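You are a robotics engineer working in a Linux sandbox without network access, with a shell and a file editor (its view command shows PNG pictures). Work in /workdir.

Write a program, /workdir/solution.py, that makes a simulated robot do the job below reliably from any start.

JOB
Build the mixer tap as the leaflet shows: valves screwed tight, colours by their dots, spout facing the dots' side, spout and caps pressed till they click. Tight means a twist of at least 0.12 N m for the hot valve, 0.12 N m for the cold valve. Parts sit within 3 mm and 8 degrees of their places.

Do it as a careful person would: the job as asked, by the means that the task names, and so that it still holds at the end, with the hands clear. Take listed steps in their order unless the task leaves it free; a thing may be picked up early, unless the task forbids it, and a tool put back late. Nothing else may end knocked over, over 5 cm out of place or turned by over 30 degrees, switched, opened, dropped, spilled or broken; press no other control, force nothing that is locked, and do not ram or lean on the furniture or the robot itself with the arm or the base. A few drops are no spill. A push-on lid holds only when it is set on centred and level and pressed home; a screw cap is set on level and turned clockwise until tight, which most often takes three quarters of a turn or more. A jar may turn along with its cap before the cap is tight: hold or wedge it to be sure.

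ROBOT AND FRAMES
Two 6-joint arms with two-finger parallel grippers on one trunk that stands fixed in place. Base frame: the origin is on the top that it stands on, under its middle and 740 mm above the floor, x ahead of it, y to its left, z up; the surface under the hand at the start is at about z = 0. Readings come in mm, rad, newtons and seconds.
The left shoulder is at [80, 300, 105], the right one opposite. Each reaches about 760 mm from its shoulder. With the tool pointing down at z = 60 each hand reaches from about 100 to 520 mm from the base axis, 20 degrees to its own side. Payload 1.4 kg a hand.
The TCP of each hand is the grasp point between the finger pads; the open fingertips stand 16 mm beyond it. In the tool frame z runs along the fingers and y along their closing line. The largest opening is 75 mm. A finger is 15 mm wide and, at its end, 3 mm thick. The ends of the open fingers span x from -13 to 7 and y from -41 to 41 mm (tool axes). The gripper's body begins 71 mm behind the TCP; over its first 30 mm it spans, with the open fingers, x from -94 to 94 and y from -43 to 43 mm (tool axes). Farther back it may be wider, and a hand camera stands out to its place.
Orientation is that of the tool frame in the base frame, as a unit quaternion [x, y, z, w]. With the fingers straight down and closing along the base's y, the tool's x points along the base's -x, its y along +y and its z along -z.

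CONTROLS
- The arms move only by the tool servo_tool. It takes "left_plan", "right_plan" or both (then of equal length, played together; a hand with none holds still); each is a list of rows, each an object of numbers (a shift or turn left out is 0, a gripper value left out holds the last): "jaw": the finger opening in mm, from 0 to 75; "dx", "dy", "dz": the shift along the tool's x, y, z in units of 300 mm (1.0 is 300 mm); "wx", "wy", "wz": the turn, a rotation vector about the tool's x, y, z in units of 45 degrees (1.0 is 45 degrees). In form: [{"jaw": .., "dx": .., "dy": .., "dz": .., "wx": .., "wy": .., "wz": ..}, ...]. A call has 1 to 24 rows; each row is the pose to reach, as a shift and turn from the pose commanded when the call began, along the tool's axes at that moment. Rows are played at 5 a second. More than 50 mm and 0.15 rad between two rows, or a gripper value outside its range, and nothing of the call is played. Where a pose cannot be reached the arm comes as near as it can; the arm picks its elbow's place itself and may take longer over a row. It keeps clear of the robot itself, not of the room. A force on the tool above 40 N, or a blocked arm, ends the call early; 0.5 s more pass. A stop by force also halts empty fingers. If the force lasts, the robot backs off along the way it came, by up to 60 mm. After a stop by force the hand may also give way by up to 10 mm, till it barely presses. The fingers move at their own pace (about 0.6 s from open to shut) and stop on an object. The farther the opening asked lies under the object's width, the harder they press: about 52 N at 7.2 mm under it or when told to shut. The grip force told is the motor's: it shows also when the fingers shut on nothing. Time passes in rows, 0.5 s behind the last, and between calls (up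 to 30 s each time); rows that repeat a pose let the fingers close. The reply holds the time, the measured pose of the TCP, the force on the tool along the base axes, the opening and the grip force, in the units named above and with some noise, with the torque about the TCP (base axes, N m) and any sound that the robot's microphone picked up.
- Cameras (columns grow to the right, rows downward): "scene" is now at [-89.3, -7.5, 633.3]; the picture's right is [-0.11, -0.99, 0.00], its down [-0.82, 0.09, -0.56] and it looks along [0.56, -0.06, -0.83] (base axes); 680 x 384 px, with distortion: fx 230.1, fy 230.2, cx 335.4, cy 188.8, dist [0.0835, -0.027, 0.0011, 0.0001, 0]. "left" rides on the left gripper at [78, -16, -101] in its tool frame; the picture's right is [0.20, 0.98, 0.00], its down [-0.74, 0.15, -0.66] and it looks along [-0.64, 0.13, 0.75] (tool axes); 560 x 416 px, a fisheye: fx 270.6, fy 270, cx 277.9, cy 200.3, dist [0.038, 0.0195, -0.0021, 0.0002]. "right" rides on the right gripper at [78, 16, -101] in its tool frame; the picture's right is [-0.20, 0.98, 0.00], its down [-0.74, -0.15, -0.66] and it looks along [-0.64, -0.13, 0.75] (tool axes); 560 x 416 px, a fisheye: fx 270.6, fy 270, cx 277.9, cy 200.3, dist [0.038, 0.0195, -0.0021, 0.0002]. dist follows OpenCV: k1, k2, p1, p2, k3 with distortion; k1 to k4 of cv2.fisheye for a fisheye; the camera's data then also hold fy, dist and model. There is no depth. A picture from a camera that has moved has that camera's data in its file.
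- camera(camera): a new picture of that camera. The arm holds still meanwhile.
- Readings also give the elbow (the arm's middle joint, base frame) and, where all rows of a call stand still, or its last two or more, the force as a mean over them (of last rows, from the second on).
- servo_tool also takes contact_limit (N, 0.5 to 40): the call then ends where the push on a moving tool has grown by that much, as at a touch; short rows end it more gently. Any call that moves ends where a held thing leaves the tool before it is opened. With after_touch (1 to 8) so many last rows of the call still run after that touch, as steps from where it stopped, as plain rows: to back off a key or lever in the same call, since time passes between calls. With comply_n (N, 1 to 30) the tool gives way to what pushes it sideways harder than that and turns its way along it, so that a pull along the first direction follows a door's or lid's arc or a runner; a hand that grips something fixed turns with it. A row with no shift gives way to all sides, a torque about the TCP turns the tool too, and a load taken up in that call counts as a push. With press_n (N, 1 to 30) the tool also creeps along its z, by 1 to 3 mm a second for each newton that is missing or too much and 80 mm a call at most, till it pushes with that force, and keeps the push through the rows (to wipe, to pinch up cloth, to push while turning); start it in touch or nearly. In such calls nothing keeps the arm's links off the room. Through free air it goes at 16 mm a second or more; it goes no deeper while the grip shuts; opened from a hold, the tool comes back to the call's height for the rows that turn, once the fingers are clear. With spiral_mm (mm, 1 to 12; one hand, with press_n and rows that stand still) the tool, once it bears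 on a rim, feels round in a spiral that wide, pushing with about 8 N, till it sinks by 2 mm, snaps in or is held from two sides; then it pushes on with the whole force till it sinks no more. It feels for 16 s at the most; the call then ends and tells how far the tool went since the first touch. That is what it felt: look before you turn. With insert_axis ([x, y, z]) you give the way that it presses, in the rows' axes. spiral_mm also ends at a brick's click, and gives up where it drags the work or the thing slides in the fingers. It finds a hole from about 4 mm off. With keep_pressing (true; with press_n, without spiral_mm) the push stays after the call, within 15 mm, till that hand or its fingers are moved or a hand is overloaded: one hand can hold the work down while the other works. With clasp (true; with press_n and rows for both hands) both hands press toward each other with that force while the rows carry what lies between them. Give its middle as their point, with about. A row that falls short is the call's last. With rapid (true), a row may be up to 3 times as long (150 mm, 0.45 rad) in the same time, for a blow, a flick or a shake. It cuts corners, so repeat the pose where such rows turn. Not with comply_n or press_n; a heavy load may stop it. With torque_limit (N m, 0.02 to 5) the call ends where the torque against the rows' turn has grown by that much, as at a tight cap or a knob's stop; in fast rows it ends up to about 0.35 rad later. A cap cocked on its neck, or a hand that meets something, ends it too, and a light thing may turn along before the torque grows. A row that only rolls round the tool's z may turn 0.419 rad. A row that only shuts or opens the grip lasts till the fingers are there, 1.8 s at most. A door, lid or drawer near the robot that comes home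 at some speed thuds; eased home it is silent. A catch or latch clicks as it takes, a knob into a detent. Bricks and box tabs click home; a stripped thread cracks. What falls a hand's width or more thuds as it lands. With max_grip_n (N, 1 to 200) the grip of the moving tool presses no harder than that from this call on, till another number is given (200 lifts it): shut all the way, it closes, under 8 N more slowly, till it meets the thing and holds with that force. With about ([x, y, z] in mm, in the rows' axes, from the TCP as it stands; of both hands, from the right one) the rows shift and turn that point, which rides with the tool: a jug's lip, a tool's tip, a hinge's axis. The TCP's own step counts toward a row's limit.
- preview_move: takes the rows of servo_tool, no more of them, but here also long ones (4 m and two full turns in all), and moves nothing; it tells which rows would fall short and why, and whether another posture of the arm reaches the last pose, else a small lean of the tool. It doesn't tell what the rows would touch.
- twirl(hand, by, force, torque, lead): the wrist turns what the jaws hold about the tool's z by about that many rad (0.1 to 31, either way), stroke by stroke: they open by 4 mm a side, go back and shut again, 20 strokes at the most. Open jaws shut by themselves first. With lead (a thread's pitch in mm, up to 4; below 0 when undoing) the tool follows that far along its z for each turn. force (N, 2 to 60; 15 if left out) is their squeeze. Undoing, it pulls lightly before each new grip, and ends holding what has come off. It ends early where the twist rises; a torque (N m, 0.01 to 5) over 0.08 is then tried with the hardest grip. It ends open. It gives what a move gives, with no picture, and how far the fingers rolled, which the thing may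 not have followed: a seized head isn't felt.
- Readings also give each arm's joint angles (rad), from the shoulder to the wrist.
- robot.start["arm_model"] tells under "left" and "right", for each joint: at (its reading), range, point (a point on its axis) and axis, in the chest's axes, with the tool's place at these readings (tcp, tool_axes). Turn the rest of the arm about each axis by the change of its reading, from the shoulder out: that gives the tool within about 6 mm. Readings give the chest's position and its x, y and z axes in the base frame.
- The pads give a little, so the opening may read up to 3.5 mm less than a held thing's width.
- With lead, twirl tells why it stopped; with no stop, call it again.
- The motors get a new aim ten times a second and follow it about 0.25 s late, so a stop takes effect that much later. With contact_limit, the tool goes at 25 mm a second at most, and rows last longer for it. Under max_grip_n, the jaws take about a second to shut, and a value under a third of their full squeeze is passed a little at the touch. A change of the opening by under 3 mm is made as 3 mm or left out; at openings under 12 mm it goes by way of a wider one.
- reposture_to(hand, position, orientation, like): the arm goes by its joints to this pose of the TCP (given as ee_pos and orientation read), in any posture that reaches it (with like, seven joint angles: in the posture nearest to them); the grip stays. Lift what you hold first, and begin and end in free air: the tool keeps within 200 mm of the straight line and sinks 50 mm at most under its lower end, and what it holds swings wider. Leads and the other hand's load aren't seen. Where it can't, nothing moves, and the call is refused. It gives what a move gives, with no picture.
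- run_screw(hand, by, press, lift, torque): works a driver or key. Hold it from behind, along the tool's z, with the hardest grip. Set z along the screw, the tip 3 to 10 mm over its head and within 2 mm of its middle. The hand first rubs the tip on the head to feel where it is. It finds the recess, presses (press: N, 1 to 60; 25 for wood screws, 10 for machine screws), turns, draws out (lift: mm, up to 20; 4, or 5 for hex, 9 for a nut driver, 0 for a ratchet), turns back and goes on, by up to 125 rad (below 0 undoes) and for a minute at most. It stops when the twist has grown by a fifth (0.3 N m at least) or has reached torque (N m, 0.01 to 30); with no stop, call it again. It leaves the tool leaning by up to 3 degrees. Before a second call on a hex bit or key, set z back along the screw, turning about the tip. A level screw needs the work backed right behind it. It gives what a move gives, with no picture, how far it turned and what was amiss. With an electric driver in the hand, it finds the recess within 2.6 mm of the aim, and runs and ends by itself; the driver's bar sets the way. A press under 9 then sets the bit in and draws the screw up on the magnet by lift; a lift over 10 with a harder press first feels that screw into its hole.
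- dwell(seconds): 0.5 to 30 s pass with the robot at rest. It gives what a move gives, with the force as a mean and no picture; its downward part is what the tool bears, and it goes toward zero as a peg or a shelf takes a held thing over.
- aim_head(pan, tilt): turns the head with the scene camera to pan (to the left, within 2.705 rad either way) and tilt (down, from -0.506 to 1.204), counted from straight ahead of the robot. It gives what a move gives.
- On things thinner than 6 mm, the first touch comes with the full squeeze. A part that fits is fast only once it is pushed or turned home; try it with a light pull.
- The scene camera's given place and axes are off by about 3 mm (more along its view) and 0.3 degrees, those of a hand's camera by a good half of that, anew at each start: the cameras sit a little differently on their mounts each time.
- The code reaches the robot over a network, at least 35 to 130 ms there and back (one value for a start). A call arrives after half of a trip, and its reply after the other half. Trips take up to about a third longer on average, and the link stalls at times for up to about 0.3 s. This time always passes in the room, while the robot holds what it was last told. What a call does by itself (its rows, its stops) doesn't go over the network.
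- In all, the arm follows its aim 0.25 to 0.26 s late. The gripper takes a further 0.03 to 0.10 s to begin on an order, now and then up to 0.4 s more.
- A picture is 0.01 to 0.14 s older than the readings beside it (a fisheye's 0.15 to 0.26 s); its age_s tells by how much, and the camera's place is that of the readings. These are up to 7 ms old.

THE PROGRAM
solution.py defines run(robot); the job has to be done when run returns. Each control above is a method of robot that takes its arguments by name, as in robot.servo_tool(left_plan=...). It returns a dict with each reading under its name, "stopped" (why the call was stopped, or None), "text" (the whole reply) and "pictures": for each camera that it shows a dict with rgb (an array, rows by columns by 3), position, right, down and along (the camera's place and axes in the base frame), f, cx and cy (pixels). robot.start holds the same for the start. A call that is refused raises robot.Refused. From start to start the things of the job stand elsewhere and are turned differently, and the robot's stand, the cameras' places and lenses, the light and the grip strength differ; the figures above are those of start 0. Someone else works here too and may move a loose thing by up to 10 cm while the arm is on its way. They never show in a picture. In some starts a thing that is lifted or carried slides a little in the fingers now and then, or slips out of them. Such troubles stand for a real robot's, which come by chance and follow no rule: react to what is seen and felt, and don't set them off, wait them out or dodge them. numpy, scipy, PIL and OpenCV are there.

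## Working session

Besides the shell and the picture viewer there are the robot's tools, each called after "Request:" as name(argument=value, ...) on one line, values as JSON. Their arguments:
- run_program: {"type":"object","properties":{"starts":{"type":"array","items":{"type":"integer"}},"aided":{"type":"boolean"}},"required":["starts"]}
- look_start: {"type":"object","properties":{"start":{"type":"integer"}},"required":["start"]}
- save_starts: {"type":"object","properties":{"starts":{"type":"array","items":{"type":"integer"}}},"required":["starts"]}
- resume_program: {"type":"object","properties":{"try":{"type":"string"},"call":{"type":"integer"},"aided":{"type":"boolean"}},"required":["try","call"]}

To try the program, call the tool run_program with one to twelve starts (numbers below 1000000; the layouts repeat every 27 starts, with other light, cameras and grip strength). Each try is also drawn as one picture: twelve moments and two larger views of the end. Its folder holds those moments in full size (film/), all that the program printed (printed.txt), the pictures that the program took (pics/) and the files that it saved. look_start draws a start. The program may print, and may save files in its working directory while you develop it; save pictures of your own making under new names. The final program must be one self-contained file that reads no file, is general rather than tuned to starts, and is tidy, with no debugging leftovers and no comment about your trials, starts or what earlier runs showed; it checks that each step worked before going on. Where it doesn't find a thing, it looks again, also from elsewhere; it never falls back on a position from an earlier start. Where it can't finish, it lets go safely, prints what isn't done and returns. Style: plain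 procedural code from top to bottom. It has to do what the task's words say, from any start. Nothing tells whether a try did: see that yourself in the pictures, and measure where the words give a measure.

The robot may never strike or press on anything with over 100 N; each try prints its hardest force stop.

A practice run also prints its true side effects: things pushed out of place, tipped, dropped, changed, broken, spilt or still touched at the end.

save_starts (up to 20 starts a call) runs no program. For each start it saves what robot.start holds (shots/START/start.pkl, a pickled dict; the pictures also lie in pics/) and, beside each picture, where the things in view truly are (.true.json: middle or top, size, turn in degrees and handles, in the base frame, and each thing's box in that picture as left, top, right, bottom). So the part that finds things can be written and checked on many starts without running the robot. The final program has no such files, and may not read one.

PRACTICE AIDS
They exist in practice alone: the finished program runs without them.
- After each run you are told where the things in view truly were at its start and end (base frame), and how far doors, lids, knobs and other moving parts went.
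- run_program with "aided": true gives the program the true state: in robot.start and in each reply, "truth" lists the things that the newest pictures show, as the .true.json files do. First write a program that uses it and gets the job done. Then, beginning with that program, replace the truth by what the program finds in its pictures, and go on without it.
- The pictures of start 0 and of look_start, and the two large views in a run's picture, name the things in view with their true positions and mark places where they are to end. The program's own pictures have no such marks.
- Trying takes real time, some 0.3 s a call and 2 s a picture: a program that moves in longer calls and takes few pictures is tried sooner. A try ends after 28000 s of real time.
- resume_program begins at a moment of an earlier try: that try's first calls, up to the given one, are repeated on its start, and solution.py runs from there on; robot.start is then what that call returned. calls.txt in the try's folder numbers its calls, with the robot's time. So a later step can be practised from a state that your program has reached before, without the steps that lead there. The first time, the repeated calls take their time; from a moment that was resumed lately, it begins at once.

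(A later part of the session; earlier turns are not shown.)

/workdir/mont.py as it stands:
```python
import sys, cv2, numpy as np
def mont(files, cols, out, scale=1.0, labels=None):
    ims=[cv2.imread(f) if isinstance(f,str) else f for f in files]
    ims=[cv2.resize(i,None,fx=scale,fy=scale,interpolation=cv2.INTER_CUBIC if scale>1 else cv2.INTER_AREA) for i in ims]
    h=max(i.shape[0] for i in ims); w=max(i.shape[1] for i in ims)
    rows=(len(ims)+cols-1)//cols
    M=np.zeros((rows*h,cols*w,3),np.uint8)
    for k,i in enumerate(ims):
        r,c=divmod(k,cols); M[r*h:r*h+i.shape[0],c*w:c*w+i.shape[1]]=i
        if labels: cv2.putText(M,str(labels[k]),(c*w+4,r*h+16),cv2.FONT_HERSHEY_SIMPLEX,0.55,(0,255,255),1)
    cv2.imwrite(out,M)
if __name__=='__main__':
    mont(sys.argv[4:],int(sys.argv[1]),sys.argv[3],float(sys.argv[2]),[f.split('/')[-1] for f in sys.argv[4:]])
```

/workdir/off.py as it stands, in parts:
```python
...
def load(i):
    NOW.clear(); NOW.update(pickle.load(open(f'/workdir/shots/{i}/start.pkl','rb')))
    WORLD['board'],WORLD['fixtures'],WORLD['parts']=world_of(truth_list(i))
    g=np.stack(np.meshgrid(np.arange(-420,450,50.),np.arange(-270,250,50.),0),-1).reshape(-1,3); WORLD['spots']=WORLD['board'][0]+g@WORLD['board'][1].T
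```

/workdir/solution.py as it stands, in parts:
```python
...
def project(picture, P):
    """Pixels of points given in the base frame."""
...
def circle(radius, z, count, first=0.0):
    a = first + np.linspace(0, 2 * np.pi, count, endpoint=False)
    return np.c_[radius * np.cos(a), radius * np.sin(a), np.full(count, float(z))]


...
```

```bash
cd /workdir && cat src/e_picture.py src/h_survey.py src/i_calibrate.py; cat runs/084_start226/pics/$(ls runs/084_start226/pics | grep json | head -5 | tail -1)
```

```text
# ------------------------------------------------------------------ pictures

MIDDLE = np.array([330.0, 0.0, 0.0])


def project(picture, P):
    """Pixels of points given in the base frame."""
    x, y, z = np.moveaxis((P - picture["eye"]) @ picture["axes"], -1, 0)
    k = picture["dist"]
    if picture["model"] == "fisheye":
        r = np.hypot(x, y) + 1e-9
        angle = np.arctan2(r, z)
        a2 = np.minimum(angle, 1.5) ** 2
        scale = angle * (1 + a2 * (k[0] + a2 * (k[1] + a2 * (k[2] + a2 * k[3])))) / r
        u, v = x * scale, y * scale
    else:
        x, y = x / np.maximum(z, 1), y / np.maximum(z, 1)
        r2 = np.minimum(x * x + y * y, 3.5)
        scale = 1 + r2 * (k[0] + r2 * (k[1] + r2 * k[4]))
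        u = x * scale + 2 * k[2] * x * y + k[3] * (r2 + 2 * x * x)
        v = y * scale + k[2] * (r2 + 2 * y * y) + 2 * k[3] * x * y
    return np.stack([picture["cx"] + picture["f"] * u, picture["cy"] + picture["fy"] * v], -1)


def sample(image, uv, how=cv2.INTER_LINEAR):
    """The image's values at these pixels; zero outside it."""
    flat = np.clip(uv, -50, 2000).reshape(-1, 2).astype(np.float32)
    values = cv2.remap(image, np.resize(flat, (len(flat) // 1024 + 1, 1024, 2)), None, how)
    return values.reshape((-1,) + image.shape[2:])[:len(flat)].reshape(uv.shape[:-1] + image.shape[2:])


def usable(picture, uv):
    return sample(picture["open"], uv, cv2.INTER_NEAREST) > 0


def hidden(eye, P, solids, start=2.5):
    """Which points have a solid between them and the eye."""
    span = length(eye - P)
    rays, hit = unit(eye - P), np.zeros(len(P), bool)
    for shape in solids:
        size = length(shape[1] + shape[3] * FLAT)
        t = ((shape[0] - P) * rays).sum(-1)
        k = np.nonzero(~hit & (length(P + t[:, None] * rays - shape[0]) < size) & (t > -size))[0]
        t = np.maximum(t[k] - size, start)
        for _ in range(14):
            if not len(k):
                break
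            gap = solid_distance(shape, P[k] + t[:, None] * rays[k])
            hit[k[(gap < 0.05) & (t < span[k])]] = True
            going = (gap >= 0.05) & (gap < 3 * size)
            k, t = k[going], (t + 1.1 * gap + 0.3)[going]
    return hit


def cover_up(picture, balls):
    """Takes the hull of these balls out of the picture's usable area."""
    spokes = unit(np.array([(x, y, z) for x in (-1, 0, 1) for y in (-1, 0, 1) for z in (-1, 0, 1)]))
    P = (balls[:, None, :3] + balls[:, None, 3:] * spokes).reshape(-1, 3)
    P = P[unit(P - picture["eye"]) @ picture["axes"][:, 2] > 0.2]
    if len(P) > 2:
        cv2.fillConvexPoly(picture["open"], cv2.convexHull(np.round(project(picture, P)).astype(np.int32)), 0)


def cover_tool(picture, hand, tool, margin, body):
    """Takes a hand's fingers, and so many balls of its body, out of the picture's usable area."""
    balls, count = tool_balls(hand, opening(hand)) + [0, 0, 0, margin], len(FINGER)
    balls[:, :3] = tool[0] + balls[:, :3] @ tool[1].T
    for group in (balls[:count], balls[count:2 * count], balls[2 * count:2 * count + body]):
        cover_up(picture, group)


def place_camera(picture):
    """Sets a hand camera's place from the newest calibration."""
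    if picture["camera"] in SIDE:
        picture["eye"], picture["axes"] = true_camera(picture["camera"], picture["q"])


def ramp(values, low, high):
    return np.clip((values - low) / (high - low), 0, 1)


def stuff_maps(picture, level, warm, red):
    """How much each pixel looks like each material, from 0 to 1. Brightness counts against the table nearby."""
    small, spread = level[::4, ::4], picture["f"] * 12 / max(picture["eye"][2], 150)
    grey = (np.abs(cv2.blur(warm, (5, 5))) < 0.03)[::4, ::4] & (picture["open"][::4, ::4] > 0)
    shade = np.ones_like(small)
    for low, high in ((0.5, 1.8), (0.7, 1.35), (0.8, 1.2)):
        weight = (grey & (small > low * shade) & (small < high * shade)).astype(np.float32)
        shade = (cv2.GaussianBlur(weight * small, (0, 0), spread) + 0.004 * shade) / (cv2.GaussianBlur(weight, (0, 0), spread) + 0.004)
    bright = level / cv2.resize(shade, level.shape[::-1])
    light, dark, plain = ramp(bright, 1.12, 1.35), ramp(bright, 0.5, 0.3), ramp(np.abs(warm), 0.13, 0.08)
    ruddy = ramp(red - 0.55 * warm, 0.02, 0.1) * ramp(red, 0.12, 0.25)
    return dict(table=ramp(np.abs(warm), 0.07, 0.035) * (1 - light) * (1 - dark), metal=np.maximum(light, 0.6 * dark) * plain,
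                dark=dark, paper=ramp(bright, 1.2, 1.5) * plain, wood=ramp(warm, 0.06, 0.11) * ramp(warm, 0.3, 0.22), red=ruddy,
                brass=ramp(warm, 0.12, 0.24) * (1 - ruddy), blue=ramp(warm, -0.04, -0.13))


def table_colour(picture, rgb):
    """The colour of the bare table: the largest cool and evenly tinted share of what lies in its plane."""
    P = np.stack(np.meshgrid(np.arange(-50, 800, 11.0), np.arange(-700, 700, 11.0), 0), -1).reshape(-1, 3)
    P = P[usable(picture, project(picture, P)) & (length(P - (WORLD["board"] or (MIDDLE,))[0]) < 450)]
    P = P[~hidden(picture["eye"], P, table_solids())]
    colours = sample(cv2.blur(rgb, (5, 5)), project(picture, P)) if len(P) > 30 else rgb[picture["open"] > 0]
    colours = colours[colours.sum(1) >= np.percentile(colours.sum(1), 15)] + 1
    tint = (colours[:, 0] - colours[:, 2]) / colours.sum(1)
    cool = np.percentile(tint, 25)
    for _ in range(3):
        bare = np.abs(tint - cool) <= max(0.018, np.abs(tint - cool).min())
        cool = np.median(tint[bare])
    return np.median(colours[bare], 0)


def develop(camera, data):
    """A picture with the table's colour turned to (1, 1, 1), and the robot masked out or listed as solids in the way.

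    Bright light washes the colours out. The head's search goes by them alone, so its pictures get their contrast back."""
    given = np.array(data["position"], float), turn(turn_vector(np.array([data["right"], data["down"], data["along"]]).T))
    picture = dict(data, camera=camera, eye=given[0], axes=given[1], solids=[])
    rgb = data["rgb"].astype(np.float32)
    picture["open"] = np.zeros(rgb.shape[:2], np.uint8)
    picture["open"][2:-2, 2:-2] = 1
    if camera in SIDE:
        rows, columns = np.indices(rgb.shape[:2])
        picture["open"][np.hypot(columns - data["cx"], rows - data["cy"]) > 292] = 0
        picture["q"] = joints(camera)
        if ARM[camera]["held"]:
            picture["solids"] = moved(hand_solids(camera), tool_pose(camera))
        else:
            cover_tool(picture, camera, chain(given, inverse(ARM[camera]["mount"])), 1.5, 21)
        place_camera(picture)
    for hand in set(SIDE) - {camera}:
        if camera in SIDE and not is_parked(hand):
            picture["solids"] += arm_solids(hand, joints(hand))
            continue
        tool, arm = arm_balls(hand, joints(hand))
        links = np.c_[np.vstack([arm_foot(hand) + 30 * UP, arm]), np.r_[45, ARM_RADII]]
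        for i in range(len(links) - 1):
            cover_up(picture, links[i:i + 2])
        cover_tool(picture, hand, tool, 10, 99)
    table = table_colour(picture, rgb)
    contrast = 1.0 if camera in SIDE else max(1.0, float(table.mean()) / 92)
    image = cv2.GaussianBlur((rgb / table) ** contrast, (0, 0), 0.7)
    total = image.sum(2) + 0.35
    warm, red = (image[..., 0] - image[..., 2]) / total, (image[..., 0] - image[..., 1]) / total
    picture.update(image=image, warm=warm, red=red)
    picture["stuff"] = stuff_maps(picture, image.mean(2), warm, red)
    return picture


def photograph(camera):
    return develop(camera, call("camera", camera=camera)["pictures"][camera])


def note_mounts(start):
    for hand in SIDE:
        data = start["pictures"][hand]
        axes = turn(turn_vector(np.array([data["right"], data["down"], data["along"]]).T))
        ARM[hand]["mount"] = np.array([77.7, -16.1 * SIDE[hand], -101.0]), read_pose(hand)[1].T @ axes


# ------------------------------------------------------------------ survey of the table

PLATES = [solid(arm_foot(hand), [38, 103, 3]) for hand in SIDE]


def find_fixture(pictures, name, turns, least, extent=340):
    """How well a fixture shows at these turns from the board and within extent of it. Notes it if that is well enough."""
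    yaws = turns + (yaw_of(WORLD["board"][1]) if WORLD["board"] else 0)
    rough = locate(pictures, name, WORLD["board"][0] if WORLD["board"] else MIDDLE, extent, 5, yaws)[0][1]
    score, pose = locate(pictures, name, rough[0], 14, 2, yaw_of(rough[1]) + np.radians(np.arange(-4, 5)))[0]
    if score > least:
        WORLD["fixtures"][name] = pose
    return score


def without(pictures, *names):
    solids = [s for name in names if name in WORLD["fixtures"] for s in moved(SOLIDS[name], WORLD["fixtures"][name])]
    return [cover_solids(picture, solids) for picture in pictures]


def find_station(pictures):
    """Finds the board, the leaflet, the table's edges and the spout's stand; False if in doubt. Beyond may be walls."""
    WORLD.update(board=None, edges=None, fixtures={})
    pictures = [cover_solids(picture, POST + PLATES) for picture in pictures]
    scores = [find_fixture(pictures, "board", np.radians(np.arange(0, 360, 4)), 0.25, 600)]
    if "board" not in WORLD["fixtures"]:
        return False
    board = WORLD["board"] = WORLD["board_guess"] = WORLD["fixtures"]["board"]
    pictures = without(pictures, "board")
    scores.append(find_fixture(pictures, "leaflet", np.radians(np.arange(-24, 25, 3)), 0.1, 500))
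    WORLD["edges"] = [sign * np.array([table_edge(without(pictures, "leaflet"), sign * way) for way in np.eye(3)[:2]])
                      for sign in (-1, 1)]
    (left, front), (right, back) = WORLD["edges"]
    for name, x, y, turned in (("wall", 0, back, 0), ("wall 2", left - 45, 0, 1), ("wall 3", right + 45, 0, -1)):
        WORLD["fixtures"][name] = chain(board, (np.array([x, y, 0]), rot(2, turned * np.pi / 2)))
    cells = WORLD["cells"] = board[0] + patch(np.arange(left + 40, right - 30, 50), np.arange(front + 40, back - 30, 50), 0) @ board[1].T
    WORLD["spots"] = cells[(length(cells - board[0]) < 480) & on_table(cells, 85)]
    scores.append(find_fixture(pictures, "stand", YAWS[::6], 0.3))
    find_fixture(without(pictures, "stand"), "block", YAWS[:7:6], 0.45)
    return min(scores) > 0.45


def survey_station():
    """Looks over the table with the head, and again from other angles while something is in doubt."""
    pictures = []
    for pans, tilt in (((-0.65, 0.0, 0.65), 1.0), ((-1.0, -0.3, 0.3, 1.0), 0.8), ((-0.5, 0.5), 1.2)):
        for pan in pans:
            call("aim_head", pan=pan, tilt=tilt)
            pictures.append(photograph("scene"))
        if find_station(pictures):
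            break
    return "stand" in WORLD["fixtures"]


# ------------------------------------------------------------------ hand camera views and calibration

FIX_SPREAD = np.r_[np.radians([0.7, 0.7, 1.0, 3.5, 3.5, 3.5]), [4.0] * 3, [1.5, 1.5, 2.5], np.radians([0.2] * 3)]


def view_options(hand, target, near, far, *without, openness=3):
    """Joint readings from which the hand's camera sees a point past the fingers, each with a score."""
    count = 12000
    axes = turn(RANDOM.normal(0, 0.55, (count, 3)) * FLAT) @ tool_axes(RANDOM.uniform(-np.pi, np.pi, count), 0)
    sight = RANDOM.uniform([-0.52, -0.45, 1], [-0.22, 0.45, 1], (count, 3))
    distance = RANDOM.uniform(near, far, count)
    eye = target - distance[:, None] * (axes @ unit(sight)[..., None])[..., 0]
    q, room = joints_for(hand, (eye - axes @ ARM[hand]["mount"][0], axes))
    score = 2 * unit(eye - target)[:, 2] - distance / 200 - np.abs(sight[:, 1]) - 5
    for barred in ARM[hand]["barred"]:
        room[length((q - barred) * LEVERS) < 45] = 0
    good = np.nonzero((room > 0.04) & (eye[:, 2] > 0.3 * distance))[0][:600]
    if len(good):
        margin, slack = (14, 0.02) if ARM[hand]["calibrated"] else (35, 0.08)
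        gaps = clearance(hand, q[good], 75, obstacles(hand), slack=slack)
        score[good] += np.minimum(gaps[:, 1], 40) / 25
        good = good[(gaps > [margin + WORLD["clutter"], margin]).all(1)]
    blocking = obstacles(hand, *without) + POST + arm_mount(hand)[:1]
    spots = target + np.vstack([circle(10, 0, 6), np.zeros(3)])
    shown = np.mean([~hidden(eye[good], np.tile(spot, (len(good), 1)), blocking, 6) for spot in spots], 0)
    return q[good], score[good] + openness * shown


def solve_calibration():
    """Fits the board's place and both arms' errors to all the views of the board so far."""
    views, guess = WORLD["board_views"], WORLD["board_guess"]

    def unpack(x):
        fixes = {}
        for hand, values in zip(SIDE, (x[3:18], x[18:])):
            fixes[hand] = fix = values * FIX_SPREAD
            fix[6:9] -= forward(hand, HOME + fix[:6])[0][0] - forward(hand, HOME)[0][0]
        return (guess[0] + 5 * x[:3] * FLAT, rot(2, 0.02 * x[2]) @ guess[1]), fixes

    groups = {hand: [np.array(values) for values in zip(*[view[1:] for view in views if view[0] == hand])] for hand in SIDE}

    def misfit(x):
        board, fixes = unpack(x)
        terms = [x]
        for hand, group in groups.items():
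            if group:
                q, p, R, whiten = group
                seen = chain(true_camera(hand, q, fixes[hand]), (p, R))
                error = (whiten @ np.c_[seen[0] - board[0], turn_vector(seen[1] @ board[1].T)][..., None])[..., 0]
                size = (error ** 2).sum(1, keepdims=True) / 12 + 1e-9
                terms.append((error * np.sqrt(np.log1p(size) / size)).ravel())
        return np.concatenate(terms)

    WORLD["solution"] = least_squares(misfit, WORLD.get("solution", np.zeros(33)), max_nfev=25).x
    board, fixes = unpack(WORLD["solution"])
    WORLD["board"] = WORLD["fixtures"]["board"] = board
    for hand in SIDE:
        ARM[hand]["fix"] = fixes[hand]


def note_board(picture, fit):
    """Adds a fit of the board to the calibration."""
    hand = picture["camera"]
    noise = doubt(fit["pose"], true_pose(hand, picture["q"])[0], 0.6, 0.2)
    cov = noise + np.linalg.inv(fit["info"] + np.diag([1e-3] * 3 + [30] * 3))
    seen = chain(inverse((picture["eye"], picture["axes"])), fit["pose"])
    WORLD["board_views"].append((hand, picture["q"], *seen, np.linalg.cholesky(np.linalg.inv(cov)).T))
    solve_calibration()
    place_camera(picture)


def measure_board(picture, rough, share=0.58, support=40):
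    """The board as one picture shows it, or None. Before an arm is calibrated it may be far from where it is expected."""
    board, others = WORLD["board"], table_solids(WORLD["board"]) + held_solids()
    if rough:
        starts = [pose for _, pose in locate([picture], "board", board[0], 90, 3, yaw_of(board[1]) + np.radians(np.arange(-12, 13, 2)))]
        fits = [seek_outline(picture, "board", None, pose, doubt(pose, board[0], 12, 4), others, 10) for pose in starts]
        fits.append(seek_outline(picture, "board", None, board, doubt(board, picture["eye"], 10, 3.5), others, 40))
    else:
        fits = [seek_outline(picture, "board", None, board, doubt(board, picture["eye"], 3, 1), others, 8, 2)]
    fit = max(fits, key=lambda fit: fit["support"])
    return fit if fit["share"] > share and fit["support"] > (90 if rough else support) else None


def calibrate(hand, wanted=8):
    """Looks at the board from postures that differ widely. Returns the pictures, with their cameras corrected."""
    target = WORLD["board"][0] + 70 * UP
    pictures, visited, good = [], [], 0
    for _ in range(2 * wanted):
        q, score = view_options(hand, target, 200 if good else 280, 380)
        if len(q) < 5:
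            q, score = view_options(hand, target, 250, 620)
        if not len(q):
            break
        if visited:
            score = score + 4 * length((q[:, None] - np.array(visited)) * [1, 0.7, 0.7, 1, 1.3, 0.6]).min(1)
        visited.append(q[score.argmax()])
        if not travel(hand, visited[-1], 75):
            continue
        pictures.append(photograph(hand))
        fit = measure_board(pictures[-1], good < 4)
        if fit:
            note_board(pictures[-1], fit)
            good += 1
        if good >= wanted:
            break
    ARM[hand]["calibrated"] = good >= 4
    return pictures


{"position": [-90.2, -0.1, 631.9], "right": [-0.0014, -1.0, 0.0], "down": [-0.8406, 0.0011, -0.5417], "along": [0.5417, -0.0007, -0.8406], "f": 264.8, "cx": 335.4, "cy": 188.8, "fy": 264.9, "dist": [0.0835, -0.027, 0.0011, 0.0001, 0], "model": "radial", "age_s": 0.036}
```

```bash
cd /workdir && cat src/b_space.py | head -130; cat src/k_handle.py
```

```text
# ------------------------------------------------------------------ shapes

# A part's frame has its origin under its foot and z along its axis. The spout's outlet lies toward -y.
# The board's frame has x from the red dot to the blue one, and the dots toward -y.
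SOCKET_X = {"hot": -75.0, "cold": 75.0, None: 0.0}
SOCKET_TOP = 61.0
STEPS = [(kind, side) for kind in ("valve", "cover", "handle", "cap") for side in ("hot", "cold")] + [("spout", None)]
SEAT_Z = {"valve": 42.0, "cover": 62.0, "handle": 88.5, "cap": 106.5, "spout": 43.0}
STEM_TOP = 112.0
BLOCK_HOLES = (-40.0, 40.0)
HOLE_FLOOR = 7.0
ARC_CENTRE = np.array([0, -45, 105.2])
SPOUT_ARC = ARC_CENTRE + rot(0, np.linspace(0, np.pi, 19)) @ [0, 45, 0]
SPOUT_LINE = np.vstack([[0, 0, 35], SPOUT_ARC[::3], [0, -90, 80.6]])
MIDDLES = {"valve": 35 * UP, "cover": 13 * UP, "handle": 8.5 * UP, "cap": 6 * UP, "spout": np.array([0, -35, 80.0])}
# The height of a part's middle when it lies on its side, and its tilt then.
ON_SIDE = {"cover": (18.3, 90), "cap": (9.3, 90), "spout": (12.7, 93)}


def middle(kind, pose):
    return pose[0] + pose[1] @ MIDDLES[kind]


def with_middle(kind, point, axes):
    return point - axes @ MIDDLES[kind], axes


def on_side(kind, spot, yaw, way):
    """The pose of a part that has tipped over one way or the other on a spot of the table."""
    height, tilt = ON_SIDE[kind]
    return with_middle(kind, spot + height * UP, rot(2, yaw) @ rot(1, way * np.radians(tilt)))


def is_upright(pose):
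    return tilt_of(pose[1]) < 0.5


def solid(centre, half, R=np.eye(3), radius=0.0):
    """A box, grown by a radius across its z: also an upright cylinder."""
    return np.asarray(centre, float), np.asarray(half, float), R, float(radius)


def rod(a, b, radius):
    a, b = np.asarray(a, float), np.asarray(b, float)
    return solid((a + b) / 2, [0, 0, length(b - a) / 2], turn_onto(UP, b - a), radius)


def column(low, high, radius, x=0.0, y=0.0):
    return solid([x, y, (low + high) / 2], [0, 0, (high - low) / 2], radius=radius)


def moved(solids, pose):
    return [(pose[0] + pose[1] @ c, half, pose[1] @ R, radius) for c, half, R, radius in solids]


def solid_distance(shape, P):
    centre, half, R, radius = shape
    q = np.abs((P - centre) @ R) - half
    x, y, z = q[..., 0], q[..., 1], q[..., 2]
    across = np.hypot(np.maximum(x, 0), np.maximum(y, 0)) + np.minimum(np.maximum(x, y), 0) - radius
    return np.hypot(np.maximum(across, 0), np.maximum(z, 0)) + np.minimum(np.maximum(across, z), 0)


SOLIDS = {
    "valve": [column(0, 19, 9), column(19, 34, 12), column(34, 46, 6.5), column(46, 70, 3.2)],
    "cover": [column(0, 18, 18.5), column(18, 26, 14)],
    "handle": [column(0, 17, 11), rod([-29, 0, 8.5], [29, 0, 8.5], 6), rod([0, -29, 8.5], [0, 29, 8.5], 6)],
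    "cap": [column(0, 12.5, 9.5)],
    "spout": [column(0, 19.5, 10), column(19.5, 36, 16)] + [rod(a, b, 10) for a, b in zip(SPOUT_LINE, SPOUT_LINE[1:])],
    "board": [solid([0, 0, 7.5], [134.5, 54.4, 7.5]), solid([0, 0, 25.5], [100, 26, 10.5])]
             + [column(30, SOCKET_TOP, 19, x) for x in SOCKET_X.values()],
    "block": [solid([0, 0, 13], [75, 30, 13])],
    "stand": [solid([0, 0, 13], [35, 30, 13]), solid([0, -68, 3], [19.5, 39, 3]), column(0, 82, 8, 0, -90)],
    "leaflet": [solid([0, -24, 130], [210, 10, 150], rot(0, -0.468)), solid([0, 25, 50], [210, 72, 50]),
                solid([0, 35, 160], [210, 42, 70])],
    "wall": [solid([0, 300, 400], [2000, 300, 600])],
}
# Balls (x, y, z, radius) that fill a part while it is carried.
BALLS = {
    "valve": np.array([[0, 0, z, r] for z, r in ((6, 9), (14, 9), (26, 12), (40, 7), (52, 5), (65, 5))], float),
    "cover": np.array([[x, y, 11, 11] for x, y in ((8, 0), (-8, 0), (0, 8), (0, -8))] + [[0, 0, 14, 13]], float),
    "handle": np.array([[x, y, 8.5, 8] for x, y in ((0, 0), (22, 0), (-22, 0), (0, 22), (0, -22))], float),
    "cap": np.array([[x, y, 6, 6] for x, y in ((4, 0), (-4, 0), (0, 4), (0, -4))], float),
    "spout": np.array([[0, 0, 9, 10], [0, 0, 26, 16], [0, 0, 55, 11], [0, 0, 80, 11], [0, -90, 85, 12]]
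                      + [[*p, 12] for p in SPOUT_LINE[1:-1]], float),
}
POST = [column(0, 35, 50), column(0, 110, 38), rod([-3, 0, 100], [-180, 0, 640], 22)]
HEAD = [column(600, 720, 60, -130)]
FINGER = np.array([(x, r, z, r) for z, r, back, count in (
    (14.5, 1.5, -11, 4), (9, 2, -18, 5), (2, 2.5, -25, 5), (-6, 3.5, -33, 5), (-15, 5, -42, 4), (-26, 7, -54, 4),
    (-38, 10, -74, 4), (-52, 14, -99, 4)) for x in np.linspace(5 - r, back + r, count)])
ARM_RADII = np.array([39.0] * 5 + [37.0] * 5 + [45.0, 37.0, 37.0, 37.0])


def tool_balls(hand, jaw):
    """Balls that fill the fingers, the gripper's body and the camera, in the tool frame."""
    finger, s = FINGER + [0, jaw / 2, 0, 0], SIDE[hand]
    body = [(x, y, -72, 12) for x in (-90, -65, -37, -9) for y in (-39, -13, 13, 39)]
    body += [(-44, 0, z, 31) for z in (-100, -125, -150, -175)] + [(-86, 0, -95, 18), (85, -17 * s, -105, 18)]
    body += [(85 - d, -17 * s * (1 - d / 130), -105 - 0.15 * d, 7) for d in (22, 36, 50, 64, 78, 92)]
    return np.vstack([finger, finger * [1, -1, 1, 1], body])


def arm_balls(hand, q, fix=None):
    fix = ARM[hand]["fix"] if fix is None else fix
    pose, (shoulder, elbow, wrist, knuckle, link) = forward(hand, q + fix[:6])
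    knee = wrist - 245 * (link @ rot(1, -q[..., 3]))[..., 2]
    points = [shoulder + t * (elbow - shoulder) for t in (0.2, 0.4, 0.6, 0.8, 1)]
    points += [knee + t * (wrist - knee) for t in (0, 0.2, 0.4, 0.6, 0.8, 1)]
    points += [wrist + 35 * link[..., 2], knuckle - 55 * link[..., 0], knuckle - 78 * link[..., 0]]
    share = np.linspace(0, 1, len(points))[:, None]
    return shifted(pose, fix[6:9]), np.stack(points, -2) + share * fix[6:9]


def arm_mount(hand):
    return [column(0, 150, 68, *arm_foot(hand)[:2]), solid(arm_foot(hand), [48, 118, 62])]


def hand_solids(hand):
    """The gripper's body and fingers, in the tool frame."""
    return [solid([-46, 0, -122], [54, 60, 74])] + [
        solid([5 - wide, sign * (opening(hand) / 2 + thick), z], [wide, thick, high]) for sign in (-1, 1)
        for wide, thick, z, high in ((12, 2, 8, 8), (21, 4, -9, 9), (40, 10, -33, 15))]


def arm_solids(hand, q):
    tool, A = arm_balls(hand, q)
    camera = rod([0, 0, -115], [104, -17 * SIDE[hand], -105], 22)
    return ([rod(A[0], A[4], 40), rod(A[5], A[10], 42), rod(A[10], A[13], 45)] + moved(hand_solids(hand) + [camera], tool)
            + [solid(a, [0, 0, 40], radius=40) for a in A[[4, 5, 10, 13]]])
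# ------------------------------------------------------------------ taking up and letting go

GRIP = {"valve": 200, "cover": 30, "handle": 200, "cap": 200, "spout": 200}
PRESS = 4


def refit(picture, part):
    """Measures a loose part anew where it is expected. False if it doesn't show there.

    From straight above a cover looks much the same either way up, so after a fall both ways are tried."""
    kind, pose = part["kind"], part["pose"]
    either_way = kind == "cover" and kind in WORLD["fallen"] and abs(pose[1][2, 2]) > 0.7
    starts = [pose] + [with_middle(kind, middle(kind, pose), pose[1] @ rot(1, np.pi))] * int(either_way)
    searches = [(resting_doubt(kind, pose, 6 * wider, 2 * wider, 3 if kind == "valve" else 1), 20 * wider) for wider in (1, 2)]
    if part.get("in_stand"):
        searches = [(doubt(pose, pose[0], [2, 2, 1], [0.5, 0.5, 1]), 8)]
    elif kind == "spout":
        searches = [(doubt(pose, middle(kind, pose), 4, 2), 20)]
    for cov, reach in searches:
        fits = [seek_outline(picture, kind, part["side"], start, cov, table_solids(part), reach, 4) for start in starts]
        fit = max(fits, key=lambda fit: fit["merit"] + 5 * (fit is fits[0]))
        if fit["share"] > LEAST_SHARE[kind] and fit["support"] > max(15, 0.75 * reach) and (kind != "spout" or fit["strain"] < 12):
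            part["pose"] = fit["pose"]
            return True
    return False


def is_upturned(part):
    """Whether close views show a handle lying upside down: only on its underside is the hole chamfered."""
    contrasts, shifts = [], np.vstack([circle(r, 0, 8) for r in (0, 0.35, 0.7)])[:, None]
    for _ in range(5):
        picture = is_known(part) and len(contrasts) < 3 and look_at(part["pose"][0] + 17 * UP, 130, 200, part)
        if picture and refit(picture, part) and in_view(picture, part["pose"][0] + circle(12, 17, 8), 230).all():
            rings = [(part["pose"][0] + circle(r, 17, 24) + shifts).reshape(-1, 3) for r in (5.2, 7.6)]
            inner, outer = (sample(picture["image"], project(picture, P)).mean(1).reshape(len(shifts), -1) + 0.15 for P in rings)
            contrasts.append(np.abs(np.log(inner / outer)).mean(1).min())
    return sum(contrasts) > 0.115 * len(contrasts)


def grip_doubt(hand, slide, pivot):
    """Covariance of a held part that may have slid and pivoted between the pads by so much."""
    tool = tool_pose(hand)
    return doubt(held_pose(hand), tool[0] + tool[1] @ PAD, np.array([1, 0.25, 1]) * slide, np.array([0.4, 1, 0.4]) * pivot, tool[1])


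def measure_held(hand, picture, cov, blur=0, over=(np.zeros(3), np.eye(3))):
    """Corrects how the held part sits in the fingers, and returns the doubt left in that; None if it doesn't show.

    over: how the picture shows the surroundings shifted from where they are thought to be."""
    part, tool = ARM[hand]["held"], chain(over, tool_pose(hand))
    kind, own = part["kind"], picture["camera"] == hand

    def attempt(pivot, slack, reach, sunk=0):
        spin = rot(1, np.radians(pivot))
        start = shifted(chain(chain(tool, (PAD - spin @ PAD, spin)), part["in_hand"]), -sunk * UP)
        return refine(picture, kind, part["side"], start, cov + grip_doubt(hand, *slack), blur, table_solids(), reach)

    best = attempt(0, (0, 0), 10)
    pivoted = [attempt(pivot, (1.5, 4), 10) for pivot in (-18, -9, 9, 18) if kind == "valve" or kind == "handle" and own]
    slid = [attempt(0, (2, 3), 10, sunk) for sunk in (7, 14, 21) if kind in ("valve", "spout") and own]
    fits = [best] + [dict(fit, merit=fit["merit"] - 4 * (kind == "handle")) for fit in pivoted if fit]
    fits += [dict(fit, merit=fit["merit"] - 18) for fit in slid if fit and fit["merit"] > 18]
    if not any(fits) and (own or kind == "spout"):
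        fits = [attempt(0, (6, 7), 26)] + [attempt(pivot, (3, 5), 14) for pivot in (-28, -14, 14, 28) if kind != "spout"]
    best = max([fit for fit in fits if fit], key=lambda fit: fit["merit"] + 6 * (fit is best), default=None)
    if best:
        part["in_hand"] = chain(inverse(tool), best["pose"])
    return best and best["cov"]


def holding(hand):
    """Whether the part is still between the fingers. If it isn't, it will be searched for under the hand."""
    held = ARM[hand]["held"]
    if held and set_jaw(hand, 0, GRIP[held["kind"]]) < 3:
        ARM[hand]["held"] = None
        count_as_fallen(held, tool_pose(hand)[0])
    return ARM[hand]["held"] is not None


def still_there(part, hand):
    """Looks once more before a part is touched, and measures it anew if it shows well enough for that.

    One that was missed at this place before, and has since been seen not to have moved, isn't missed again."""
    picture, before = photograph(hand), part["pose"]
    note_fixtures(picture)
    shown = in_view(picture, load_balls(part["kind"], before)[:, :3], 400).mean() > 0.45
    trusted = part.get("in_stand") or not shown or length(before[0] - part.get("missed_at", np.inf)) < 8
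    there = (part.get("in_stand") or shown) and refit(picture, part) or trusted
    found = part["pose"]
    note_parts(picture)
    if there:
        part["pose"] = found
    else:
        part.update(range=999, missed_at=before[0])
        search_again(before[0])
    return there and is_known(part)


def needs_new_plan(part, shift):
    """Whether a part was just found too far off to go on. The arms may disagree on a far place, so each new plan allows more."""
    off = length(shift) > min(13 + 4 * part.get("replans", 0), 22)
    part["replans"] = part.get("replans", 0) + off
    return off


def close_in(hand, tool):
    """Brings the open fingers to a grasp along their own direction. False if something holds them off."""
    if not settle(hand, backed(tool, 22), 1):
        return False
    if lower(hand, tool, 6, -tool[1][:, 2], 8):
        return True
    ease_off(hand, read_pose(hand)[1])
    return length(tool_pose(hand)[0] - tool[0]) < 4.5


def lift(hand, tool):
    """Raises the gripped part with the tool going to this pose, and higher where it sags or slides. True if it is held."""
    high = middle(ARM[hand]["held"]["kind"], chain(tool, ARM[hand]["held"]["in_hand"]))[2]
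    for _ in range(3):
        slide(hand, tool, step=6)
        if not holding(hand):
            return False
        measure_held(hand, photograph(hand), grip_doubt(hand, 2, 3))
        short = high - middle(ARM[hand]["held"]["kind"], held_pose(hand))[2]
        tool = shifted(tool, short * UP)
        if short < 10 or joints_for(hand, tool)[1] < 0:
            break
    return True


def pick_up(part, plan):
    """Goes near a part, looks again, and takes it if it is still there. True when it is in the hand."""
    hand, kind, planned = plan["hand"], part["kind"], part["pose"]
    if not (park(OTHER[hand]) and reach(hand, backed(plan["tool"], plan["back"]), plan["jaw"]) and still_there(part, hand)):
        return False
    found = part["pose"]
    tool = chain(found, chain(inverse(planned), plan["tool"]))
    q, room = joints_for(hand, tool)
    if (needs_new_plan(part, tool[0] - plan["tool"][0]) or length(turn_vector(found[1] @ planned[1].T)) > 0.25 or room < 0
            or clearance(hand, q, plan["jaw"], obstacles(hand))[0, 1] < -1):
        return False
    if close_in(hand, tool):
        narrowest, widest = (4, 50) if "spot" in plan else (plan["width"] - 6, plan["width"] + 4)
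        if kind == "spout":
            narrowest, widest = plan["width"] - 1.8, plan["width"] + 1.8
        if narrowest < set_jaw(hand, 0, GRIP[kind]) < widest or kind == "handle" and abs(opening(hand) - plan["width"]) < 4:
            part.update(pose=None, in_hand=plan["in_hand"], gripped=plan["in_hand"],
                        width=max(plan["width"], opening(hand)), in_stand=False)
            ARM[hand]["held"] = part
            return lift(hand, shifted(tool, plan["lift"] * UP))
    ARM[hand]["barred"].append(q)
    set_jaw(hand, plan["jaw"])
    slide(hand, backed(tool, plan["back"]), fresh=True)
    part["range"] = 0 if part.get("in_stand") else 999
    return False


def drag(part, plan):
    """Goes near a part, looks again, sets the shut fingertips down lightly and draws them along the planned way."""
    hand, planned = plan["hand"], part["pose"]
    if not (park(OTHER[hand]) and reach(hand, shifted(plan["tool"], 26 * UP), 0) and still_there(part, hand)):
        return
    shift = chain(part["pose"], chain(inverse(planned), plan["tool"]))[0] - plan["tool"][0]
    tool = shifted(plan["tool"], shift)
    if needs_new_plan(part, shift):
        return
    if settle(hand, shifted(tool, 8 * UP), 1):
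        part["drags"] = part.get("drags", 0) + 1
        lower(hand, tool, patience=9)
        going = bear_down(hand, PRESS, np.zeros(3))
        for step in np.diff(plan["way"], axis=0):
            going = going and tool_pose(hand)[0][2] > tool[0][2] - 9 and bear_down(hand, PRESS, step)
        part["pose"] = plan["end"] if going else part["pose"]
    nudge(hand, 15 * UP, 8)
    slide(hand, shifted(tool_pose(hand), 15 * UP), fresh=True)
    part["range"] = 999


def let_go(hand, pose):
    """Opens the fingers and draws them back from the part, which now lies at this pose."""
    part, tool = ARM[hand]["held"], tool_pose(hand)
    set_jaw(hand, min(opening(hand) + 14, part["width"] + 12))
    ARM[hand]["held"] = None
    part["pose"] = pose
    slide(hand, backed(tool, 25), step=8, fresh=True)


def lower(hand, pose, step=3.0, up=UP, patience=3.5, guided=False, firm=22):
    """Lowers the tool to a pose in short steps; False if it is held up. Unless guided, it is steered at each step."""
    lag = 0
    while lag < patience and (lag < 1 or NOW[hand + "_ft_force"] @ up < firm):
        above = (tool_pose(hand)[0] - pose[0]) @ up
        if above < 0.6:
            return True
        down = min(above, step)
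        if not (nudge(hand, -down * up) if guided else slide(hand, shifted(pose, (above - down) * up), fresh=True)):
            return False
        lag = max(0, lag + max(down, 1.5) - above + (tool_pose(hand)[0] - pose[0]) @ up)
    return False


def tip_over(hand, axis):
    """Vaults a handle, which stands on one spoke with its axis this way, on over it, while it pivots in a light grip."""
    set_jaw(hand, 0, 8)
    for step in (0, 9.5, 9.5):
        bear_down(hand, PRESS, step * unit(axis * FLAT))


def put_down(hand, spot):
    """Lays the held part on a spot of the table."""
    part = ARM[hand]["held"]
    tool = chain(spot, inverse(part["gripped"]))
    if not (reach(hand, shifted(tool, 30 * UP)) and holding(hand)):
        return False
    picture = photograph(hand)
    measure_held(hand, picture, grip_doubt(hand, 2, 3))
    note_parts(picture)
    balls = load_balls(part["kind"], chain(tool, part["in_hand"]))
    if min((solid_distance(shape, balls[:, :3]) - balls[:, 3]).min() for shape in table_solids()) < 8:
        return False
    tool = shifted(tool, (0.5 - (balls[:, 2] - balls[:, 3]).min()) * UP)
    settle(hand, shifted(tool, 8 * UP), 2)
    lower(hand, tool)
    on_edge = part["kind"] == "handle" and not is_upright(spot)
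    if on_edge:
        tip_over(hand, spot[1][:, 2])
    let_go(hand, spot)
    if on_edge:
        count_as_fallen(part, spot[0] + 45 * spot[1][:, 2])
    elif not is_upright(spot):
        WORLD["fallen"].add(part["kind"])
    part["range"] = 999
    return True


def set_aside(hand):
    """Lays the held part on a bare spot nearby as it lay when it was taken, or failing that right under the hand."""
    for spare in (1, 2, 3, 5, 8, 12):
        if not holding(hand):
            return
        part = ARM[hand]["held"]
        poses = spot_poses(part["kind"], part["lay"])
        score = rate_places(hand, part["kind"], part["gripped"], part["width"], shifted(poses, spare * UP), 30, obstacles(hand), True)
        score -= length(poses[0] - tool_pose(hand)[0]) / 300 + RANDOM.random(len(score)) / 3
        if len(score) and score.max() > -50 and put_down(hand, some(poses, score.argmax())):
            return
    if holding(hand):
        part, axes = ARM[hand]["held"], read_pose(hand)[1]
        lower(hand, shifted(tool_pose(hand), -lowest_point(part["kind"], held_pose(hand))[2] * UP))
        ease_off(hand, axes)
        let_go(hand, held_pose(hand))
        count_as_fallen(part, part["pose"][0])
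```

```bash
cd /workdir && cat > /tmp/seen.py <<'E'
import glob,os,sys,json,cv2,numpy as np
sys.path.insert(0,'/workdir')
from mont import mont
import solution as S
run=sys.argv[1]; P=np.array([float(x) for x in sys.argv[2].split(',')]); out=sys.argv[3]
lo,hi=(int(x) for x in sys.argv[4].split('-')) if len(sys.argv)>4 else (0,9999)
ims=[];ls=[]
for f in sorted(glob.glob(f'/workdir/runs/{run}/pics/*.png'),key=lambda f:int(os.path.basename(f).split('_')[0])):
    n=int(os.path.basename(f).split('_')[0])
    if not lo<=n<=hi: continue
    d=json.load(open(f[:-4]+'.json'))
    pic=dict(d,eye=np.array(d['position']),axes=np.array([d['right'],d['down'],d['along']]).T)
    uv=S.project(pic,P); im=cv2.imread(f); dist=np.linalg.norm(P-pic['eye'])
    if 0<uv[0]<im.shape[1] and 0<uv[1]<im.shape[0] and (P-pic['eye'])@pic['axes'][:,2]>0 and dist<float(os.environ.get('FAR',480)):
        cv2.circle(im,(int(uv[0]),int(uv[1])),40,(0,255,0),1)
        ims.append(im); ls.append('%s d%d'%(os.path.basename(f)[:-4],dist))
print(ls)
mont(ims[:24],4,out,0.7,ls[:24])
E
python3 /tmp/seen.py 084_start226 149,-245,9 /tmp/s226.png; cat runs/084_start226/calls.txt | awk '{print $4}' | sort | uniq -c; ls runs/084_start226/pics/*.png | xargs -n1 basename | sed 's/.png//' | tr '\n' ' '
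```

```text
['062_left d441', '100_left d396', '204_left d434', '371_left d444', '372_left d444', '385_left d439', '435_left d433', '437_left d269', '486_left d466', '496_left d467', '576_left d407', '582_left d470', '585_left d465', '613_left d477', '724_left d476', '729_left d438', '738_left d414', '742_left d362', '784_left d475']
      3 aim_head
    214 camera
    588 servo_tool
000_left 000_right 000_scene 008_scene 010_scene 012_scene 016_left 020_left 024_left 028_left 031_left 035_left 037_left 041_left 048_left 051_left 054_left 058_left 062_left 066_left 069_left 073_left 075_left 078_left 082_left 086_left 090_left 092_left 096_left 100_left 103_left 106_left 108_left 113_left 115_left 117_left 119_left 123_left 127_left 129_left 131_left 136_left 138_left 142_left 144_left 147_left 152_left 154_left 157_left 159_left 163_left 168_left 171_left 175_left 178_left 180_left 185_left 187_left 190_left 193_left 195_left 198_left 201_left 204_left 207_left 217_left 220_left 230_left 234_left 243_left 246_left 256_left 260_left 261_left 274_left 279_left 324_left 327_left 340_left 344_left 353_left 355_left 367_left 371_left 372_left 385_left 391_left 435_left 437_left 447_left 450_left 451_left 454_left 481_left 484_left 486_left 496_left 501_left 502_left 529_left 532_left 535_left 546_left 549_left 550_left 570_left 573_left 574_left 576_left 579_left 582_left 585_left 587_left 589_left 592_left 594_left 596_left 600_left 602_left 604_left 607_left 610_left 613_left 615_left 618_left 620_left 622_left 625_left 627_left 630_left 633_left 637_left 640_left 643_left 646_left 649_left 651_left 654_left 657_left 660_left 665_left 667_left 671_left 675_left 677_left 680_left 683_left 687_left 689_left 693_left 696_left 698_left 700_left 702_left 704_left 706_left 708_left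 711_left 713_left 716_left 719_left 721_left 724_left 726_left 729_left 731_left 734_left 736_left 738_left 740_left 742_left 745_left 747_left 752_left 754_left 756_left 759_left 761_left 763_left 766_left 769_left 771_left 773_left 775_left 777_left 780_left 782_left 784_left 786_left 790_left 792_left 795_left 799_left 801_left 805_left 809_left 812_left 815_left 819_left 822_left 824_left 827_left 830_left 833_left 835_left 837_left 840_left 842_left 845_left 848_left 852_left 854_left 856_left 858_left 860_left 863_left 865_left 
```

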